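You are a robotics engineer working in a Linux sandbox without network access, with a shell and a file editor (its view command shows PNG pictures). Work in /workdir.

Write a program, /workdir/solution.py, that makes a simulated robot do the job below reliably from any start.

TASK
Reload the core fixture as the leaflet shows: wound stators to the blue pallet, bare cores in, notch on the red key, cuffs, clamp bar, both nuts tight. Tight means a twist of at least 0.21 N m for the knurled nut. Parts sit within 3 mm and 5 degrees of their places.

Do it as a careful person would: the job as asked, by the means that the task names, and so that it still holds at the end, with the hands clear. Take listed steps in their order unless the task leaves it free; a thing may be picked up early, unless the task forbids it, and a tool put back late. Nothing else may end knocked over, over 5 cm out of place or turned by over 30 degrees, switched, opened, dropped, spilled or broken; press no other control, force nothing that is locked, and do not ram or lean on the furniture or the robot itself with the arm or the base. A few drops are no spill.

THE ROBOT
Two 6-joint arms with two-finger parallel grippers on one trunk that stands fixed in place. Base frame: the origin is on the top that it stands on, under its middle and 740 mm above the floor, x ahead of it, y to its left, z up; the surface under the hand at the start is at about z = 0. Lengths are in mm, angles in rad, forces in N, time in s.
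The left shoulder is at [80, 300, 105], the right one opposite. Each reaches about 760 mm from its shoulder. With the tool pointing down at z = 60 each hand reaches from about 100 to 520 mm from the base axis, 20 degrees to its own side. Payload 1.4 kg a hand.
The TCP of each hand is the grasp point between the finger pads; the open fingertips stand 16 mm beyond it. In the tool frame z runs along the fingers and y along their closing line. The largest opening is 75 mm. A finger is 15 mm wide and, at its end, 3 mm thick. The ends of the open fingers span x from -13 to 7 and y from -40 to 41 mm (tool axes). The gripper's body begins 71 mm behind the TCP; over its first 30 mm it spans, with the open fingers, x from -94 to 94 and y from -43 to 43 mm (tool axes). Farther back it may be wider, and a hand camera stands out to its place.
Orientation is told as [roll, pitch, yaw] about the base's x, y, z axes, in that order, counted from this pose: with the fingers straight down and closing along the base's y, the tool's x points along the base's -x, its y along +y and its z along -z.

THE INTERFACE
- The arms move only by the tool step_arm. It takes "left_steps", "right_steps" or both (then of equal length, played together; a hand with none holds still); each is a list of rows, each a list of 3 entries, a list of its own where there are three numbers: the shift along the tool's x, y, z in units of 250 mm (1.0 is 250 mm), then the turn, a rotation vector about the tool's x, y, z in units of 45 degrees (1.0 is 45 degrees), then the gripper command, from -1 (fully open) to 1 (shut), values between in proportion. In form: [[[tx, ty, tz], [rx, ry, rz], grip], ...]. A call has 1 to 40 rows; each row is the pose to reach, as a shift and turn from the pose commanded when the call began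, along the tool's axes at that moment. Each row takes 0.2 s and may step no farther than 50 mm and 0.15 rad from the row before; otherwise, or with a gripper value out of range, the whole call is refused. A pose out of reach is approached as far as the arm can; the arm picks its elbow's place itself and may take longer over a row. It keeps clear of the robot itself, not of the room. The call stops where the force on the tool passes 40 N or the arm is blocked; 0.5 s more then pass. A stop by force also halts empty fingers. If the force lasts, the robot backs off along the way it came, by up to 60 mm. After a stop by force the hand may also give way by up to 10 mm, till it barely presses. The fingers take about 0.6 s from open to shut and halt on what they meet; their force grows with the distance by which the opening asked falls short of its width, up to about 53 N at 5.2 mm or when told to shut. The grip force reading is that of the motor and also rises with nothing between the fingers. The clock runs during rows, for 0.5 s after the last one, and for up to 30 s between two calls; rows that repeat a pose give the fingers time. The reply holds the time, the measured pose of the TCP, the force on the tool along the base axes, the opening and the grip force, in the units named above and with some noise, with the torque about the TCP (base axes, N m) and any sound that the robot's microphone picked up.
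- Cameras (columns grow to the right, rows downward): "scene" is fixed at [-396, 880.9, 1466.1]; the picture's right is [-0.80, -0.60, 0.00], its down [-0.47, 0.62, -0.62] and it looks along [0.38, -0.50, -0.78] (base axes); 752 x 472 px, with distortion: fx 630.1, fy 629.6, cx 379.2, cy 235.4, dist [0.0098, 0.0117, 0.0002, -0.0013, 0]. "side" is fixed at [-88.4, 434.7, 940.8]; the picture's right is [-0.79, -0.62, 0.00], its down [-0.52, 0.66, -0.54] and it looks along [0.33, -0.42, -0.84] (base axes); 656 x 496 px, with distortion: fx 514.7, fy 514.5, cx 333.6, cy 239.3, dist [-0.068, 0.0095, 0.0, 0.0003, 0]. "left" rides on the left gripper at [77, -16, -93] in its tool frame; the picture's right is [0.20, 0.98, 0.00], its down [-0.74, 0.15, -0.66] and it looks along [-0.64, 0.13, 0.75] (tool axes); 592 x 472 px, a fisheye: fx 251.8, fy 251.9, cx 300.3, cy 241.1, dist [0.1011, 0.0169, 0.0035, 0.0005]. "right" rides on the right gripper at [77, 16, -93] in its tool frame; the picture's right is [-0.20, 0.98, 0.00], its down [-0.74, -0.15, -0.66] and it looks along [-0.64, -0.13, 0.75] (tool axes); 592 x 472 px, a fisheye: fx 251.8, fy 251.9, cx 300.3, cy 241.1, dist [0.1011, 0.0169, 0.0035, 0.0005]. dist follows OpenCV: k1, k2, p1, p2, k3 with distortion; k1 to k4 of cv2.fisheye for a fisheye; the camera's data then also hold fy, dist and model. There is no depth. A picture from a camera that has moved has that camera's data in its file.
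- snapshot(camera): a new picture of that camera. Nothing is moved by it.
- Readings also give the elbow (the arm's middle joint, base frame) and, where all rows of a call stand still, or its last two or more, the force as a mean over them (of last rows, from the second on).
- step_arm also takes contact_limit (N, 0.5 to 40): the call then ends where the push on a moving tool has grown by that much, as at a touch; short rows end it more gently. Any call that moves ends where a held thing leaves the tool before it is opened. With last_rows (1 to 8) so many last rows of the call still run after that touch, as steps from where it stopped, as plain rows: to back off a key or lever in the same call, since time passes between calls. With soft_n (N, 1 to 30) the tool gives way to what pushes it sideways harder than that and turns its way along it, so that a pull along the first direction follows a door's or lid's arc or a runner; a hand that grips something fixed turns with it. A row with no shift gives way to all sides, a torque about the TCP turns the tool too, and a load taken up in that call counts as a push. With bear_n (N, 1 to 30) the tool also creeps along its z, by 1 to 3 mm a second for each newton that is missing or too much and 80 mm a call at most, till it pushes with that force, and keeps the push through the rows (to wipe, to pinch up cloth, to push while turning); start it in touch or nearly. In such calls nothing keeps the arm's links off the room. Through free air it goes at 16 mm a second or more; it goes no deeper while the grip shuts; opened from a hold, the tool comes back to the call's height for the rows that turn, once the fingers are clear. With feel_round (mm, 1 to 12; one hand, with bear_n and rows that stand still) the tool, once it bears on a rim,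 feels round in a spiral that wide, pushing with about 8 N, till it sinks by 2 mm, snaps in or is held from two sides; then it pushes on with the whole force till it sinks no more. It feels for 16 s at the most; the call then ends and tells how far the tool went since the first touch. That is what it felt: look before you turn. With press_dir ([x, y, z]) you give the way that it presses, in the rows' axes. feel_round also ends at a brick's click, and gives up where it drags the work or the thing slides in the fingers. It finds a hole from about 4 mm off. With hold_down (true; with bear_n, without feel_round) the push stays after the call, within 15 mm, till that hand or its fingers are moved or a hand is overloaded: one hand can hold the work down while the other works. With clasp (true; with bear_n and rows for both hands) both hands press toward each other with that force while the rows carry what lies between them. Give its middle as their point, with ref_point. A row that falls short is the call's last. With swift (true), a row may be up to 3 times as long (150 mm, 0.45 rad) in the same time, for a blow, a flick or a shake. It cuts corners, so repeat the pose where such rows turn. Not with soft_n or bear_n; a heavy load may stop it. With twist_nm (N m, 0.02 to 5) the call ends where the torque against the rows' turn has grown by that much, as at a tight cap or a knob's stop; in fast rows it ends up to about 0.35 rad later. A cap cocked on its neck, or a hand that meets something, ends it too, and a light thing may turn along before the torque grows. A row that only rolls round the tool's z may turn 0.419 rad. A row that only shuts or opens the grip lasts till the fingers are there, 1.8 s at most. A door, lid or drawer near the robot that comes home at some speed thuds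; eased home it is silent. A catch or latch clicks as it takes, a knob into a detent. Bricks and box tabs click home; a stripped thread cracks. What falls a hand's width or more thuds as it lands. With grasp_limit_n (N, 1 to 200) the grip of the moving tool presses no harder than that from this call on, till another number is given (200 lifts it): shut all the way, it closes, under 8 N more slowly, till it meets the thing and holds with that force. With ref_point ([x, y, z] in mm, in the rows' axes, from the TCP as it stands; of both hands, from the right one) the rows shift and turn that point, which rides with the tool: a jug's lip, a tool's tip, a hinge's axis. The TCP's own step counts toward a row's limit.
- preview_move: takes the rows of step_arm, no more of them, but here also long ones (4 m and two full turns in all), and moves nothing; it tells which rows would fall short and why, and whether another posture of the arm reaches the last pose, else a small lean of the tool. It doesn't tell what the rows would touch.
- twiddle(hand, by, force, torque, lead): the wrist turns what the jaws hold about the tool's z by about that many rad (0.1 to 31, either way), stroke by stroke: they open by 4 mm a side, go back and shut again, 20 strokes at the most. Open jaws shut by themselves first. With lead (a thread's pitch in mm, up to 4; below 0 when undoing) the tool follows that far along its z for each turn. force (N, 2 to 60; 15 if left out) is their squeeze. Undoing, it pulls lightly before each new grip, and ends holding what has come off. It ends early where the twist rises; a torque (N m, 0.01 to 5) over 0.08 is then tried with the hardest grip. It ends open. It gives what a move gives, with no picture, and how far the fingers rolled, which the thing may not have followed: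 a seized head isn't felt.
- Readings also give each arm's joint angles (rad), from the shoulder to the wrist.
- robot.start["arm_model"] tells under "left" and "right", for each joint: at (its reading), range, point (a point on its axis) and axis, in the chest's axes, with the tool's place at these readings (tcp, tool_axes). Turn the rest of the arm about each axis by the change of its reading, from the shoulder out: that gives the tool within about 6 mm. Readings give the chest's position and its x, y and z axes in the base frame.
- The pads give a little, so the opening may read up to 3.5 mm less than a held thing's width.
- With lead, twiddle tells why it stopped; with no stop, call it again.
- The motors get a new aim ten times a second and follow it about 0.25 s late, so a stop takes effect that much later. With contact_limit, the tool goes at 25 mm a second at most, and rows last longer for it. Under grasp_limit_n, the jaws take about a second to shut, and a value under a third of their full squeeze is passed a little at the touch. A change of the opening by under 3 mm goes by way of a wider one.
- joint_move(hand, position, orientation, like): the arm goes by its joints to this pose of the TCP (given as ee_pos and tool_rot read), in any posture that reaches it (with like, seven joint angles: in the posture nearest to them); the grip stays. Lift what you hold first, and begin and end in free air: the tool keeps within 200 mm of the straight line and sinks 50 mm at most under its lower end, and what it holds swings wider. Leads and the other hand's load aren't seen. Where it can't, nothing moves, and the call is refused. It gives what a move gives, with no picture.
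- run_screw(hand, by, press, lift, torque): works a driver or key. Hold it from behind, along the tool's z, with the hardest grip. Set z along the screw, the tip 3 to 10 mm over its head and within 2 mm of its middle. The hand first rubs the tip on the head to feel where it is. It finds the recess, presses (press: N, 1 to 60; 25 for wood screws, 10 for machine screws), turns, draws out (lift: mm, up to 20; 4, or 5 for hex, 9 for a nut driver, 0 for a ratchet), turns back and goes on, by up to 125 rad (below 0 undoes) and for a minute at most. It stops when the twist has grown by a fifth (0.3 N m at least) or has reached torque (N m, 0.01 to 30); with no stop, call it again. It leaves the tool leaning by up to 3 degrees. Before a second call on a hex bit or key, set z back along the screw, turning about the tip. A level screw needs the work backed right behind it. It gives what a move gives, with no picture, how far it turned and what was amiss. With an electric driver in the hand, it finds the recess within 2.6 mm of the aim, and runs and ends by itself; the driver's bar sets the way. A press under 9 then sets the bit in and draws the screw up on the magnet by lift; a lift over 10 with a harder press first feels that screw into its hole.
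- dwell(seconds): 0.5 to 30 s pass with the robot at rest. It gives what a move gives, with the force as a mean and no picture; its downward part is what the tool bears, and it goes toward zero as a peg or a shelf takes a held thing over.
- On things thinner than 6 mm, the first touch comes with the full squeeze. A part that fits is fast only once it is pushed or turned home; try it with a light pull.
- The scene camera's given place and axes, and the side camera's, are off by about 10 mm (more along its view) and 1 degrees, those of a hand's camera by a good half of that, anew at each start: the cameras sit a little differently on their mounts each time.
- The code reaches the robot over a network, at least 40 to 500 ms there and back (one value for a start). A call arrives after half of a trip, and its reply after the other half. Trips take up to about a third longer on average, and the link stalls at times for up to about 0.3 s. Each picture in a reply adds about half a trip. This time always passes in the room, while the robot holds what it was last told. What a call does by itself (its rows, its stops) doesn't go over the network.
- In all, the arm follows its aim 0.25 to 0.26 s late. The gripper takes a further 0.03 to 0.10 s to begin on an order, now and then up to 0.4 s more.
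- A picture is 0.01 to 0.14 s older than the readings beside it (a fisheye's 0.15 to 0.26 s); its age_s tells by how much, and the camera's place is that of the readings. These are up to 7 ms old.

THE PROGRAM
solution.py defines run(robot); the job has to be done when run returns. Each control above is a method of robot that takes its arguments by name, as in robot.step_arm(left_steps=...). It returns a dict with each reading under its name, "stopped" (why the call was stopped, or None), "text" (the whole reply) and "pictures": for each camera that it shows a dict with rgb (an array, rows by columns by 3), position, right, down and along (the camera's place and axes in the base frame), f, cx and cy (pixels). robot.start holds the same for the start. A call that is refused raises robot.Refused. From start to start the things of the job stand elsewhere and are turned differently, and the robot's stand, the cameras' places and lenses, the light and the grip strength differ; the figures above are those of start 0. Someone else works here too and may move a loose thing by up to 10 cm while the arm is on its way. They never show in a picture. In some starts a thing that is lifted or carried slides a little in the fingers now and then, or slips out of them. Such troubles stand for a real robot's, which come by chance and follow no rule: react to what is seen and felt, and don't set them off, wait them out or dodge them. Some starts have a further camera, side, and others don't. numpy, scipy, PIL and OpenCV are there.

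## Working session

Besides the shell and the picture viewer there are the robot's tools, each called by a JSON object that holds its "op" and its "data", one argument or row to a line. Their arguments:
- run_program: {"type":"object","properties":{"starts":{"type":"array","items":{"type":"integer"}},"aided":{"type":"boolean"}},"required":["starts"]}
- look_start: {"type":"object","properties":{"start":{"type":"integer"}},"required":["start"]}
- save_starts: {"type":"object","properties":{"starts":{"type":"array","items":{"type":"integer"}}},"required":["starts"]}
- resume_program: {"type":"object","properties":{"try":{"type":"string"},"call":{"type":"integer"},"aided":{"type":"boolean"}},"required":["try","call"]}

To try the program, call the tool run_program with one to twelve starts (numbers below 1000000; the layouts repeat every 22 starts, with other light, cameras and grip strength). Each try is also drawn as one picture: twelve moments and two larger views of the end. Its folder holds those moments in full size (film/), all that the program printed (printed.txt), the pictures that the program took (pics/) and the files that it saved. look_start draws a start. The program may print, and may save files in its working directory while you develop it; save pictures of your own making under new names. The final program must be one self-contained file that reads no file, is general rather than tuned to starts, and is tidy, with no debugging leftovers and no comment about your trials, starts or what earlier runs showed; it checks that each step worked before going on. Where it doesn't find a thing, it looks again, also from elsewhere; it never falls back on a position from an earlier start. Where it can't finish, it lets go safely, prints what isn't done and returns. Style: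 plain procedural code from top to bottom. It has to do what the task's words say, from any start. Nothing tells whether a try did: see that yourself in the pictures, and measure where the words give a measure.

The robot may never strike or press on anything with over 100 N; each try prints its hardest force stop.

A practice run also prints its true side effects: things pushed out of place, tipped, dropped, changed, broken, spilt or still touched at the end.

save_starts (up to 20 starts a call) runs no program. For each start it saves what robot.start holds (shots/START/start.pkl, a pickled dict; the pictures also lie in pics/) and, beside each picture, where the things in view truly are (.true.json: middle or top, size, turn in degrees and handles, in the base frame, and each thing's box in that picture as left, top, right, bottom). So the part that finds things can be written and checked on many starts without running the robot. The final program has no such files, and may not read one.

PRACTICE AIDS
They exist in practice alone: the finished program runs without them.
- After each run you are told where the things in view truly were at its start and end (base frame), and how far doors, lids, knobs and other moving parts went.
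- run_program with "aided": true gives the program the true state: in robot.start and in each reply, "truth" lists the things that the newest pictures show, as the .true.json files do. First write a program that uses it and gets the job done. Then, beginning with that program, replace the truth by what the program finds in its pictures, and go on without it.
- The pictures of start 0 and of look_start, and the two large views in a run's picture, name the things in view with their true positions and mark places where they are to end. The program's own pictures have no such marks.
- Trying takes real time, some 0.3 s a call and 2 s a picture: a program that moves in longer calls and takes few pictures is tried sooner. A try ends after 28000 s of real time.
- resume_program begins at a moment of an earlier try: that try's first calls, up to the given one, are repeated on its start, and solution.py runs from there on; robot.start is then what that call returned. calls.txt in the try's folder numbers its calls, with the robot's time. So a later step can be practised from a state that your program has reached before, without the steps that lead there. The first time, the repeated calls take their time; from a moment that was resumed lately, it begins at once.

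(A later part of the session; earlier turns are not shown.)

```bash
cd /workdir; ls; ls w; wc -l src/*.py; ls runs
```

```text
pics
runs
shots
solution.py
src
start0
w
005_start0.poses
005_start1.poses
005_start12.poses
__pycache__
a.png
b.png
ba.py
ba0.pkl
ba2.py
ba3.py
build.py
cal0.pkl
cal0.py
cal1.py
cam.py
dev.py
devsol.py
ed.py
f0.py
f1.py
fake.py
geo.py
ins.py
k0.py
kin.py
map0.pkl
map112.pkl
map115.pkl
map117.pkl
map118.pkl
map124.pkl
map125.pkl
map126.pkl
map129.pkl
map21.pkl
mont.py
mot.py
rep.sh
scene0.png
scene1.png
scene2.png
scene3.png
selfc.pkl
side0.png
side1.png
side2.png
side3.png
sol.py
surv.py
t1.py
t10.py
t11.py
t12.py
t13.py
t14.py
t14b.py
t15.py
t16.py
t17.py
t18.py
t19.py
t2.py
t20.py
t21.py
t22.py
t23.py
t24.py
t25.py
t26.py
t3.py
t4.py
t5.py
t6.py
t7.py
t8.py
t9.py
truth.py
vis.py
wrap.py
  137 src/a_geom.py
  104 src/b_models.py
  176 src/c_vision.py
  145 src/d_calib.py
  396 src/e_parts.py
  252 src/f_motion.py
  189 src/g_plan.py
  310 src/h_task.py
 1709 total
003_start0
004_start15
005_start0
005_start1
005_start12
006_start0
006_start2
006_start3
006_start4
007_start112
007_start115
007_start117
007_start118
007_start124
007_start125
007_start126
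007_start129
008_start0
008_start22
009_start0
009_start22
010_start0
010_start22
011_start0
011_start21
012_start0
012_start21
013_start0
013_start1
013_start22
014_start0
015_start100
015_start101
015_start110
015_start131
015_start134
```

```bash
cd /workdir; cat src/a_geom.py src/b_models.py
```

```text
"""Reloads the core fixture: stators to the pallet, then cores, cuffs, clamp bar and nuts.

The hand cameras first calibrate the arms against the fixture and find the parts. Each part is
then looked at again, gripped, measured in the hand, steered over its place and checked there.
Lengths are in mm and angles in rad. A pose is a pair (position, rotation matrix).
"""
import cv2
import numpy as np
from scipy.ndimage import median_filter
from scipy.optimize import linear_sum_assignment
from scipy.spatial.transform import Rotation

# ---------------------------------------------------------------- geometry and kinematics

HANDS = ("right", "left")
SIDE = {"right": -1.0, "left": 1.0}
UP = np.array([0.0, 0.0, 1.0])
TOOL_DOWN = np.diag([-1.0, 1.0, -1.0])
WRIST = np.array([-44.0, 0.0, -166.3])
JOINT_LOW = np.array([-2.58, -1.535, 0.035, -1.535, 0.035, -2.059])
JOINT_HIGH = np.array([3.019, 2.059, 3.054, 1.535, 3.106, 2.059])


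def norm(v):
    return np.sqrt((v * v).sum(-1))


def unit(v):
    return v / (norm(v)[..., None] + 1e-9)


def cross(a, b):
    return a[..., [1, 2, 0]] * b[..., [2, 0, 1]] - a[..., [2, 0, 1]] * b[..., [1, 2, 0]]


def turn(axis, angle):
    """Rotation matrices about the axis numbered 0, 1 or 2."""
    i, j = (axis + 1) % 3, (axis + 2) % 3
    rot = np.zeros(np.shape(angle) + (3, 3))
    rot[..., axis, axis] = 1
    rot[..., i, i] = rot[..., j, j] = np.cos(angle)
    rot[..., j, i] = np.sin(angle)
    rot[..., i, j] = -np.sin(angle)
    return rot


def from_vector(vector):
    return Rotation.from_rotvec(vector).as_matrix()


def to_vector(rot):
    return Rotation.from_matrix(rot).as_rotvec()


def compose(a, b):
    return a[0] + (a[1] @ b[0][..., None])[..., 0], a[1] @ b[1]


def invert(pose):
    rot = np.swapaxes(pose[1], -1, -2)
    return -(rot @ pose[0][..., None])[..., 0], rot


def carry(pose, points):
    """Points given in a pose's frame, in the frame that the pose is given in."""
    return pose[0][..., None, :] + points @ np.swapaxes(pose[1], -1, -2)


def nudge(pose, step):
    """A pose shifted by step[:3] and turned about its own origin by step[3:]."""
    return pose[0] + step[..., :3], from_vector(step[..., 3:]) @ pose[1]


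def difference(pose, base):
    """The step that nudges the base to the pose."""
    return np.concatenate([pose[0] - base[0], to_vector(pose[1] @ base[1].T)], -1)


def lever(arm):
    """Maps a small shift and turn of a body to that of its point at the end of the arm."""
    matrix = np.eye(6)
    matrix[:3, 3:] = cross(np.eye(3), arm).T
    return matrix


def tilt_of(pose):
    return np.arccos(np.clip(pose[1][..., 2, 2], -1, 1))


def heading_of(pose):
    return np.arctan2(pose[1][..., 1, 0], pose[1][..., 0, 0])


def forward(hand, q):
    """The tool's pose at one or many sets of joint angles, and a point and the axis of each joint."""
    side = SIDE[hand]
    swing = turn(2, -side * q[..., 0])
    upper = swing @ turn(1, q[..., 1])
    fore = upper @ turn(1, q[..., 2] - np.pi / 2)
    bend = fore @ turn(1, q[..., 3] - np.pi / 2)
    lean = bend @ turn(0, side * (q[..., 4] - np.pi / 2))
    rot = lean @ turn(2, side * q[..., 5]) @ TOOL_DOWN
    base = [60.0, 300 * side, 0] + 105 * swing[..., 2]
    shoulder = base + 20 * swing[..., 0]
    elbow = shoulder + 264 * upper[..., 2]
    knuckle = elbow + 245 * fore[..., 0] + 60 * fore[..., 2]
    wrist = knuckle - 74 * bend[..., 2]
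    points = np.stack([base, shoulder, elbow, knuckle, wrist, wrist], -2)
    axes = np.stack([-side * swing[..., 2], *[swing[..., 1]] * 3, side * bend[..., 0], side * lean[..., 2]], -2)
    return (wrist - rot @ WRIST, rot), points, axes


def inverse(hand, pose):
    """Joint angles for one or many tool poses; NaN where the arm is too short."""
    side = SIDE[hand]
    wrist = pose[0] + pose[1] @ WRIST - [60, 300 * side, 105]
    swing = np.arctan2(wrist[..., 1], wrist[..., 0])
    rot = turn(2, -swing) @ pose[1] @ TOOL_DOWN
    bend = np.arctan2(rot[..., 0, 2], rot[..., 2, 2])
    lean = -np.arcsin(np.clip(rot[..., 1, 2], -1, 1))
    roll = np.arctan2(rot[..., 1, 0], rot[..., 1, 1])
    out = norm(wrist[..., :2]) - 20 + 74 * np.sin(bend)
    up = wrist[..., 2] + 74 * np.cos(bend)
    upper, fore, span = 264.0, np.hypot(245, 60), np.hypot(out, up)
    with np.errstate(invalid="ignore"):
        shoulder = np.arctan2(out, up) - np.arccos((upper**2 + span**2 - fore**2) / (2 * upper * span))
        elbow = np.arccos((span**2 - upper**2 - fore**2) / (2 * upper * fore)) + np.arctan2(60, 245)
    return np.stack([-side * swing, shoulder, elbow, bend + np.pi - shoulder - elbow,
                     np.pi / 2 + side * lean, side * roll], -1)


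def joint_room(q):
    """How far the joints are from their limits and the elbow from being straight."""
    room = np.minimum(q - JOINT_LOW, JOINT_HIGH - q).min(-1)
    return np.nan_to_num(np.minimum(room, q[..., 2] - 0.45), nan=-1.0)


# ---------------------------------------------------------------- shapes

def circle(radius, z, x=0.0, y=0.0, spacing=3.5):
    """Points on a level circle, each with its tangent."""
    angle = np.linspace(0, 2 * np.pi, max(12, 2 * int(np.pi * radius / spacing)), endpoint=False)
    cos, sin, zero = np.cos(angle), np.sin(angle), 0 * angle
    return np.stack([x + radius * cos, y + radius * sin, z + zero, -sin, cos, zero], 1)


def path(corners, spacing=6.0):
    """Points along a chain of straight lines, each with its tangent."""
    rows = []
    for a, b in zip(np.array(corners[:-1], float), np.array(corners[1:], float)):
        count = max(2, int(norm(b - a) / spacing))
        rows += [[*(a + (b - a) * (k + 0.5) / count), *unit(b - a)] for k in range(count)]
    return np.array(rows)


def rectangle(half_x, half_y, z, spacing=6.0):
    return path([(half_x * i, half_y * j, z) for i, j in ((1, 1), (-1, 1), (-1, -1), (1, -1), (1, 1))], spacing)


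def tube(outer, low, high, inner=0.0, x=0.0, y=0.0):
    """A solid as its middle, its half sizes and its outer and inner radius."""
    return [x, y, (low + high) / 2, 0, 0, (high - low) / 2, outer, inner]


def box(half_x, half_y, low, high, x=0.0, y=0.0):
    return [x, y, (low + high) / 2, half_x, half_y, (high - low) / 2, 0, 0]


NESTS = np.array([[0.0, y, 0.0] for y in (-126, -42, 42, 126)])
STUDS = np.array([[0.0, y, 0.0] for y in (-84, 84)])
POCKETS = np.array([[x, y, 0.0] for x in (39, -39) for y in (-39, 39)])

SHAPES = {
    "fixture": dict(
        edges=np.vstack([circle(r, z, y=y) for _, y, _ in NESTS for r, z in ((35.75, 37.6), (25.6, 10), (25.6, 28.9))]
                        + [rectangle(45, 174.7, 10)]),
        probes=np.vstack([circle(35.75, 37.6, y=y, spacing=16) for _, y, _ in NESTS] + [rectangle(45, 174.7, 10, 45)]),
        solids=[box(45, 175, 0, 10)]
        + [tube(*size, y=y) for _, y, _ in NESTS for size in ((32, 10, 30, 25.6), (35.75, 30, 38, 28.5))]
        + [tube(*size, y=y) for _, y, _ in STUDS for size in ((6, 10, 60), (4, 60, 82))]),
    "pallet": dict(
        edges=np.vstack([circle(r, z, x, y, 5) for x, y, _ in POCKETS for r, z in ((31.85, 27.4), (26.3, 19.6), (25.8, 7.7))]
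                        + [rectangle(80.1, 80.1, 5.8)]),
        probes=np.vstack([circle(31.85, 27.4, x, y, 16) for x, y, _ in POCKETS] + [rectangle(80.1, 80.1, 5.8, 16)]),
        solids=[box(80, 80, 0, 8)]
        + [tube(*size, x, y) for x, y, _ in POCKETS for size in ((32, 8, 20, 26), (32, 20, 28, 29))]),
    "leaflet": dict(
        probes=path([(0, 210, 200), (0, 210, 0), (0, -210, 0), (0, -210, 200)], 14),
        solids=[box(65, 212, 0, 300, x=63)]),
    "bar": dict(
        edges=np.vstack([circle(11.5, 8, y=y) for _, y, _ in NESTS] + [circle(4.5, 8, y=y) for _, y, _ in STUDS]
                        + [rectangle(22, 160, 8, 4), circle(9.5, 32)]),
        probes=np.vstack([circle(11.5, 8, y=y, spacing=9) for _, y, _ in NESTS] + [rectangle(22, 160, 8, 20)]),
        solids=[box(22, 160, 0, 8), tube(9.5, 8, 32)], colour="brass", level=8, rest=0),
    "stator": dict(
        rings=[(28, 12.5), (28, -12.5), (14.2, -12.5)], walls=[(28, -12.5, 12.5)],
        solids=[tube(28, -12.5, 12.5, 14.2), tube(24.5, 12.5, 23.5, 15.5), tube(24.5, -23.5, -12.5, 15.5)],
        painted=slice(1, 3), colour="copper", level=38, rest=24),
    "core": dict(
        rings=[(28, 12.5), (24, 12.5), (14.2, 12.5), (28, -12.5)], walls=[(28, -12.5, 12.5)],
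        solids=[tube(28, -12.5, 12.5, 14.2)], painted=slice(0), colour=None, level=26, rest=12.5),
    "cuff": dict(
        rings=[(25.8, 8), (11.5, 7.5), (26, -1.5), (11.5, -8.5)], walls=[(26, -1.5, 8)],
        solids=[tube(26, -1.5, 8.5, 11.5), tube(13.8, -8.5, -1.5, 11.5)],
        painted=slice(1), colour="cream", level=16, rest=8.5),
    "nut": dict(
        rings=[(13.05, 9), (4.1, 9), (14, -2)], walls=[(14, -2, 8.5)],
        solids=[tube(14, -2, 9, 4), tube(8, -9, -2, 4)], painted=slice(2), colour="brass", level=16, rest=9),
}

# For each kind of part: the height of the grip on it, its width there, the fingers' opening for it,
# its weight, in how many of 36 turns it looks alike, how deep it enters its seat, and its seats.
for name, row in {"stator": (5, 56, 70, 2.5, 36, 9, "pallet", POCKETS + 34.2 * UP),
                  "core": (5, 56, 70, 2.5, 1, 7, "fixture", NESTS + 42.8 * UP),
                  "cuff": (6.5, 52, 66, 0.2, 36, 6, "fixture", NESTS + 56.8 * UP),
                  "bar": (20, 22, 42, 2.0, 2, 16, "fixture", np.array([66 * UP])),
                  "nut": (6, 28, 44, 0.4, 36, 8, "fixture", STUDS + 83 * UP)}.items():
    SHAPES[name].update(zip(("grip", "width", "opening", "weight", "alike", "entry", "stand", "seats"), row))

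# How each kind is worked into its seat: the radius of the circles, the lean, the swing about the vertical,
# and the height over its seat that it is told to reach.
for name, row in {"stator": (7, 0.08, 0, -3), "core": (7, 0.08, 0.06, -3), "cuff": (7, 0.1, 0, -3),
                  "bar": (6, 0, 0.025, -3), "nut": (4, 0, 0, 3)}.items():
    SHAPES[name].update(zip(("circle", "lean", "swing", "depth"), row))

# The camera pole between the arms, and each arm's foot with its plate.
ROBOT_SOLIDS = [tube(58, 0, 75), tube(36, 75, 130), tube(22, 130, 900)] + [
    solid for y in (-300, 300) for solid in (tube(42, 0, 150, x=60, y=y), box(37, 101, 0, 6, 60, y))]

# A finger as (x, distance out from its pad, z) in the tool frame: its tip part, then its root part.
FINGER_PARTS = (np.array([(8, 0, 16), (8, 2, 16), (-3, 0, 16), (-3, 2, 16), (8, 0, -13), (8, 7, -13), (-31, 0, -13),
                          (-31, 4, -13)], float),
                np.array([(8, 0, -13), (8, 7, -13), (-31, 0, -13), (-31, 4, -13), (8, 0, -62), (8, 24, -52),
                          (8, 24, -62), (-70, 0, -52), (-70, 20, -56)], float))
# The edges by which the camera's place on the gripper is found, for the finger on its side and the other.
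FINGER_EDGES = ([[(7.6, 2.1, 14.9), (7.9, 6.9, -13.2), (8, 22.9, -52.4)], [(7, 0.3, 15.7), (7, 2, 15.7)],
                 [(-18, 0, 0.9), (-36.9, 1.3, -20.1), (-55.9, 2.8, -39.8)]],
                [[(8.3, 1, 14.7), (8.4, 5.8, -13), (8.4, 19.4, -46.1)], [(7.4, 21.8, -48.1), (6.9, 22.5, -62.1)],
                 [(7, 0.3, 15.7), (7, 2, 15.7)], [(-18, 0, 0.9), (-36.9, 1.3, -20.1), (-55.9, 2.8, -39.8)]])
```

```bash
cd /workdir; cat src/c_vision.py src/d_calib.py
```

```text
# ---------------------------------------------------------------- pictures

def nominal_mount(hand):
    along = unit(np.array([-0.6427, 0.1333 * SIDE[hand], 0.7544]))
    right = np.array([0.2032 * SIDE[hand], 0.9791, 0.0])
    right = unit(right - along * (along @ right))
    return np.array([77.4, -16 * SIDE[hand], -94.0]), np.stack([right, cross(along, right), along], 1)


def project(view, local):
    """Fisheye pixels of points given in the camera's frame."""
    x, y, z = np.moveaxis(local.astype(np.float32), -1, 0)
    fx, fy, cx, cy, k1, k2, k3, k4 = view["lens"]
    radius = np.sqrt(x * x + y * y) + 1e-6
    angle = np.arctan2(radius, z)
    square = angle * angle
    scale = angle * (1 + square * (k1 + square * (k2 + square * (k3 + square * k4)))) / radius
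    return np.stack([x * scale * fx + cx, y * scale * fy + cy], -1)


def pixels(view, points):
    return project(view, (points - view["pose"][0]) @ view["pose"][1])


def sample(image, where):
    flat = where.reshape(-1, 2).astype(np.float32)
    grid = np.vstack([flat, np.zeros((512 - len(flat) % 512, 2), np.float32)]).reshape(-1, 512, 2)
    values = cv2.remap(image, grid, None, cv2.INTER_LINEAR).reshape((-1,) + image.shape[2:])
    return values[:len(flat)].reshape(where.shape[:-1] + image.shape[2:]).astype(np.float32)


def make_view(picture):
    """Edge maps of a picture. An edge is a vector of its strength at twice the angle of its normal."""
    rgb = np.array(picture["rgb"])
    rows, cols = np.ogrid[:rgb.shape[0], :rgb.shape[1]]
    lit = (np.hypot(cols - picture["cx"], rows - picture["cy"]) < 298).astype(np.uint8)
    lit[:2] = lit[-2:] = lit[:, :2] = lit[:, -2:] = 0
    smooth = cv2.GaussianBlur(rgb.astype(np.float32), (0, 0), 0.7)
    gain = 150 / (cv2.GaussianBlur(smooth.mean(2), (0, 0), 2)[..., None] + 0.3 * smooth.mean() + 15)
    gx, gy = (gain * cv2.Sobel(smooth, cv2.CV_32F, *order, scale=1 / 8) for order in ((1, 0), (0, 1)))
    size = np.sqrt((gx * gx + gy * gy).mean(2))[..., None] + 1e-3
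    edge = np.dstack([(gx * gx - gy * gy).mean(2), 2 * (gx * gy).mean(2)]) / size
    return dict(rgb=rgb, lit=lit, clear=lit, edge=(edge * 64).astype(np.int16),
                flow=(cv2.GaussianBlur(edge / (size + 4), (0, 0), 2.0) * 1000).astype(np.int16),
                lens=[float(v) for v in (picture["f"], picture["fy"], picture["cx"], picture["cy"], *picture["dist"])])


def ramp(value, low, high):
    return np.clip((value - low) / (high - low), 0, 1)


def chroma(rgb):
    """Log ratios of red to green and of green to blue."""
    level = np.log(cv2.GaussianBlur(rgb.astype(np.float32), (0, 0), 0.8) + 8)
    return level[..., :2] - level[..., 1:]


def add_colours(view, bench):
    """Maps of how much each pixel looks like each material, judged against the bench's colour."""
    red, yellow = np.moveaxis(chroma(view["rgb"]) - bench, -1, 0)
    level = cv2.blur(view["rgb"].max(2), (3, 3)).astype(np.float32)
    light, glare = level / np.percentile(level[view["clear"] > 0], 60), ramp(level, 240, 252)
    maps = dict(
        blue=ramp(-yellow, 0.12, 0.25),
        copper=ramp(red, 0.1, 0.24) * ramp(yellow - 0.15 * red, -0.03, 0.03) * ramp(1.4 * red - yellow, -0.05, 0.1),
        brass=np.maximum(ramp(yellow, 0.24, 0.4) * ramp(0.65 * yellow - red, 0, 0.08) * ramp(red, -0.08, 0), 0.45 * glare),
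        cream=np.maximum(ramp(yellow - 0.5 * abs(red - 0.05), 0.05, 0.11) * ramp(-yellow, -0.36, -0.27)
                         * ramp(yellow - red, 0, 0.04) * ramp(light, 0.5, 0.8), 0.6 * glare),
        red=ramp(red - 2 * np.maximum(yellow, 0), 0.05, 0.45))
    view.update({name: (255 * values).astype(np.uint8) for name, values in maps.items()})


def finger_points(points, sign, width):
    return points * [1, sign, 1] + [0, sign * width / 2, 0]


def mask_gripper(view, mount):
    """Marks the pixels that the gripper itself covers as not clear."""
    hulls = [finger_points(part, sign, view["width"]) for part in FINGER_PARTS for sign in (1, -1)]
    hulls.append(np.array([(x, y, z) for x, z in ((-94, -58), (8, -68), (8, -150)) for y in (-43, 43)], float))
    covered = np.zeros_like(view["lit"])
    for hull in hulls:
        dense = (hull[:, None, None] + (hull[None, :, None] - hull[:, None, None]) * np.linspace(0, 1, 5)[:, None])
        outline = project(view, carry(invert(mount), dense.reshape(-1, 3)))
        cv2.fillConvexPoly(covered, cv2.convexHull(outline.astype(np.int32)), 1)
    view["clear"] = view["lit"] & (1 - cv2.dilate(covered, np.ones((7, 7), np.uint8)))


def placed_edges(pose, edges):
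    return carry(pose, edges[:, :3]), edges[:, 3:] @ np.swapaxes(pose[1], -1, -2)


def placed_solids(pose, solids):
    """Solids as rows of their middle, their sizes and their axes."""
    solids = np.array(solids, float)
    return np.hstack([carry(pose, solids[:, :3]), solids[:, 3:], np.tile(pose[1].ravel(), (len(solids), 1))])


def hidden(points, eye, solids, skin=0.5):
    """Which points lie behind one of the solids, seen from the eye."""
    boxes, tubes = solids[solids[:, 6] == 0], solids[solids[:, 6] > 0]
    start, ray = (np.einsum("pbi,bij->pbj", vectors - boxes[:, :3], boxes[:, 8:].reshape(-1, 3, 3))
                  for vectors in (points[:, None], eye[None, None]))
    low, high = np.sort([(sign * (boxes[:, 3:6] - skin) - start) / (ray - start + 1e-7) for sign in (1, -1)], 0)
    boxed = (np.maximum(low.max(-1), 0) < np.minimum(high.min(-1), 1)).any(1)
    half, outer, inner, axis = tubes[:, 5] - skin, tubes[:, 6] - skin, tubes[:, 7], tubes[:, 10::3]
    start, ray = points[:, None] - tubes[:, :3], (eye - points)[:, None]
    start_z, ray_z = (start * axis).sum(-1), (ray * axis).sum(-1) + 1e-7
    low, high = np.clip(np.sort([(-half - start_z) / ray_z, (half - start_z) / ray_z], 0), 0, 1)
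    a = (ray * ray).sum(-1) - ray_z**2 + 1e-9
    b = (start * ray).sum(-1) - start_z * ray_z
    c = (start * start).sum(-1) - start_z**2
    least, first, last = (c + t * (2 * b + a * t) for t in (np.clip(-b / a, low, high), low, high))
    walled = (np.maximum(first, last) > (inner + skin)**2) | (inner == 0)
    return boxed | ((high > low) & (least < outer**2) & walled).any(1)


def across(tangent):
    """What to multiply an edge vector with to get its strength along this tangent."""
    x, y = tangent[..., 0], tangent[..., 1]
    return np.stack([y * y - x * x, -2 * x * y], -1) / (x * x + y * y + 1e-12)[..., None]


def match_edges(view, points, tangents, centre, reach):
    """Looks for the edges within some pixels of where they should be.

    Gives the normal equations for a shift and a turn about the centre, and how many points are
    in sight and how many of them lie on an edge.
    """
    spots = pixels(view, points)
    seen = sample(view["clear"], spots) > 0
    if seen.sum() < 4:
        return np.zeros((6, 6)), np.zeros(6), 0, 0.0
    points, tangents, spots = points[seen], tangents[seen], spots[seen]
    slope = (pixels(view, points[:, None] + 0.25 * np.eye(3)) - spots[:, None]) * 4
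    along = (slope * tangents[..., None]).sum(1)
    normal = unit(along[:, ::-1] * [1, -1])
    steps = np.arange(-int(5 * reach) - 1, int(5 * reach) + 2) * 0.5
    edge = sample(view["edge"], spots[:, None] + steps[:, None] * normal[:, None]) / 64
    strength = np.maximum(2 * (edge * across(along)[:, None]).sum(-1) - norm(edge), 0)
    before, at, after = strength[:, :-2], strength[:, 1:-1], strength[:, 2:]
    merit = (at >= before) * (at > after) * at / (at + 5) * np.exp(-0.5 * (steps[1:-1] / reach)**2)
    best = np.arange(len(points)), merit.argmax(1)
    before, at, after = before[best], at[best], after[best]
    offset = steps[1:-1][best[1]] + 0.25 * (before - after) / np.minimum(before - 2 * at + after, -1e-6)
    trust = (merit[best] > 0) * at**2 / (at**2 + 9)
    offset = np.where(trust > 0, offset, 0)
    weight = trust / (1 + (2 * offset / reach)**2) / reach**2
    gain = (slope * normal[:, None]).sum(-1)
    rows = np.hstack([gain, cross(points - centre, gain)])
    return (rows.T * weight) @ rows, (rows.T * weight) @ offset, len(points), (trust * np.exp(-offset**2 / 2)).sum()


def edge_merit(view, poses, probes):
    """For many poses: how well each probe lies along an edge of the picture."""
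    points, tangents = placed_edges([part.astype(np.float32) for part in compose(invert(view["pose"]), poses)],
                                    probes.astype(np.float32))
    spots = project(view, points)
    merit = (sample(view["flow"], spots) * across(project(view, points + tangents) - spots)).sum(-1) / 1000
    return merit * sample(view["clear"], spots)


def evolve(merit, poses, spread, rounds, size=400):
    """The best pose found by varying the better ones less and less. The spread is a 6 x 6 factor."""
    random = np.random.default_rng(0)
    scores = np.concatenate([merit((poses[0][k:k + 2000], poses[1][k:k + 2000]))
                             for k in range(0, len(poses[0]), 2000)])
    for k in range(rounds):
        best = np.argsort(-scores)[:max(4, int(size / 8 * 0.7**k))]
        parents = np.resize(best, size)
        young = nudge((poses[0][parents], poses[1][parents]), random.normal(size=(size, 6)) @ spread.T * 0.75**k)
        poses = [np.concatenate([old[best], new]) for old, new in zip(poses, young)]
        scores = np.concatenate([scores[best], merit(young)])
    return (poses[0][scores.argmax()], poses[1][scores.argmax()]), scores.max()


# ---------------------------------------------------------------- calibration

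# One Gaussian belief holds, for each arm, the joints' offsets, their play, their passing errors
# and the camera's place on the gripper, and then where the fixture and the pallet stand.
ARM_INDEX = {"right": 0, "left": 24}
STAND_INDEX = {"fixture": 48, "pallet": 51}
PASSING_ERROR = 0.003
belief = {}


def reset_belief():
    arm_mean = np.r_[np.zeros(6), [-0.003] + [0] * 5, np.zeros(12)]
    arm_spread = np.r_[[0.035] * 6, [0.002] * 6, [PASSING_ERROR] * 6, [0.6] * 3, [0.002] * 3]
    belief["mean"] = np.r_[arm_mean, arm_mean, 245, -40, 0, 280, -330, 0]
    belief["cov"] = np.diag(np.r_[arm_spread, arm_spread, 25, 130, 0.07, 100, 200, 0.3]**2)
    belief["joints"] = {hand: np.zeros(6) for hand in HANDS}
    belief["stands"] = ["fixture"]


def stand_pose(name):
    x, y, yaw = belief["mean"][STAND_INDEX[name]:][:3]
    return np.array([x, y, 0.0]), turn(2, yaw)


def joint_error(hand, way):
    """True less read joint angles, given the way in which each joint moved last."""
    offset, play, passing = belief["mean"][ARM_INDEX[hand]:][:18].reshape(3, 6)
    return offset + play * way + passing


def mount_pose(hand):
    return nudge(nominal_mount(hand), belief["mean"][ARM_INDEX[hand] + 18:][:6])


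def aim_view(view):
    """Sets the view's tool and camera poses from its joint readings."""
    hand = view["hand"]
    view["tool"], view["points"], view["axes"] = forward(hand, view["joints"] + joint_error(hand, view["way"]))
    view["pose"] = compose(view["tool"], mount_pose(hand))


def camera_basis(view, centre):
    """How the camera shifts at the centre, and turns, for a change of each number of the belief."""
    joints = np.vstack([cross(view["axes"], centre - view["points"]).T, view["axes"].T])
    mount = lever(centre - view["pose"][0]) @ np.kron(np.eye(2), view["tool"][1])
    basis = np.zeros((6, len(belief["mean"])))
    basis[:, ARM_INDEX[view["hand"]]:][:, :24] = np.hstack([joints, joints * view["way"], joints, mount])
    return basis


def stand_basis(view, name):
    basis = -camera_basis(view, stand_pose(name)[0])
    basis[[0, 1, 5], STAND_INDEX[name] + np.arange(3)] = 1
    return basis


def fit_mount(hand, views):
    """Finds the camera's place on the gripper from the outline of the open fingers."""
    view = dict(views[0], pose=nominal_mount(hand))
    for key in ("edge", "flow"):
        view[key] = np.mean([v[key] for v in views], 0, dtype=np.float32)
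    chains = [finger_points(np.array(chain), sign, view["width"])
              for sign, finger in zip((-SIDE[hand], SIDE[hand]), FINGER_EDGES) for chain in finger]
    edges = np.vstack([path(chain, 2.0) for chain in chains])
    shifts = np.random.default_rng(0).normal(size=(4000, 3)) * 5
    (shift, _), _ = evolve(lambda poses: edge_merit(view, poses, edges[::2]).sum(1) - (poses[0]**2).sum(1) / 100,
                           (shifts, np.tile(np.eye(3), (len(shifts), 1, 1))), np.diag([1.5] * 3 + [0] * 3), 5)
    step, prior = np.r_[-shift, 0, 0, 0], np.diag(1 / np.array([6] * 3 + [0.008] * 3)**2)
    for reach in (3, 2, 2, 1.5, 1, 1, 1):
        view["pose"] = nudge(nominal_mount(hand), step)
        info, pull, seen, hits = match_edges(view, edges[:, :3], edges[:, 3:], view["pose"][0], reach)
        step -= np.linalg.solve(info + prior, pull + prior @ step)
    belief["mean"][ARM_INDEX[hand] + 18:][:6] = step
    return hits / max(seen, 1)


def search_fixture(view, count):
    """The fixture's pose in the camera's frame, searched as widely as the belief leaves it open."""
    basis = stand_basis(view, "fixture")
    factor = np.linalg.cholesky(basis @ belief["cov"] @ basis.T + 1e-9 * np.eye(6))
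    poses = nudge(stand_pose("fixture"), np.random.default_rng(0).normal(size=(count, 6)) @ factor.T * 1.2)
    pose, _ = evolve(lambda poses: edge_merit(view, poses, SHAPES["fixture"]["probes"]).sum(1), poses,
                     np.diag([3, 3, 5, 0.03, 0.03, 0.02]), 7)
    return compose(invert(view["pose"]), pose)


def localise(view, solids=np.zeros((0, 17)), search=0, keep=True):
    """Corrects the belief by the fixture and the pallet in a view. Gives how many edge points fit."""
    hand, first = view["hand"], ARM_INDEX[view["hand"]] + 12
    fade = np.ones(len(belief["mean"]))
    fade[first:first + 6] = 0.9 * np.exp(-norm(view["joints"] - belief["joints"][hand]))
    belief["joints"][hand] = view["joints"]
    belief["mean"] = start = belief["mean"] * fade
    belief["cov"] = belief["cov"] * np.outer(fade, fade) + np.diag(1 - fade**2) * PASSING_ERROR**2
    prior = np.linalg.inv(belief["cov"])
    aim_view(view)
    found = search_fixture(view, search) if search else None
    for reach in (0, 0, 0) * bool(search) + (3, 2, 1.5, 1, 1):
        info, pull, seen, hits = prior.copy(), prior @ (start - belief["mean"]), 0, 0
        cover = np.vstack([solids] + [placed_solids(stand_pose(n), SHAPES[n]["solids"]) for n in belief["stands"]])
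        for name in belief["stands"] if reach else ["fixture"]:
            pose, basis = stand_pose(name), stand_basis(view, name)
            if reach:
                points, tangents = placed_edges(pose, SHAPES[name]["edges"])
                shown = sample(view["clear"], pixels(view, points)) > 0
                shown[shown] = ~hidden(points[shown], view["pose"][0], cover)
                weight, push, count, good = match_edges(view, points[shown], tangents[shown], pose[0], reach)
                seen, hits = seen + count, hits + good
            else:
                weight = np.diag([1, 1, 0.3, 1e3, 1e4, 1e4])
                push = weight @ difference(compose(view["pose"], found), pose)
            info, pull = info + basis.T @ weight @ basis, pull + basis.T @ push
        belief["mean"] = belief["mean"] + np.linalg.solve(info, pull)
        aim_view(view)
    change = belief["mean"] - start
    view["fit"] = (seen, hits, change @ prior @ change)
    good = hits > max(25, 0.35 * seen) and change @ prior @ change < 60
    if good and keep:
        belief["cov"] = np.linalg.inv(info)
    else:
        belief["mean"] = start
        aim_view(view)
    return hits * good


def calibrate(views):
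    """Calibrates both arms from the survey's views, the one that shows the fixture best first."""
    reset_belief()
    for hand in HANDS:
        own = [view for view in views if view["hand"] == hand]
        if fit_mount(hand, [view for view in own if view["width"] > 70]) < 0.6:
            return False
        for view in own:
            mask_gripper(view, mount_pose(hand))
            aim_view(view)
    for hand in HANDS:
        facing = [view for view in views if view["hand"] == hand and abs(view["tool"][0][1]) < 190]
        hits = [localise(view, search=12000, keep=False) for view in facing]
        if max(hits) < 200 or not localise(facing[np.argmax(hits)], search=12000):
            return False
        for k in np.argsort(hits)[-2::-1]:
            localise(facing[k], search=1500)
    return True
```

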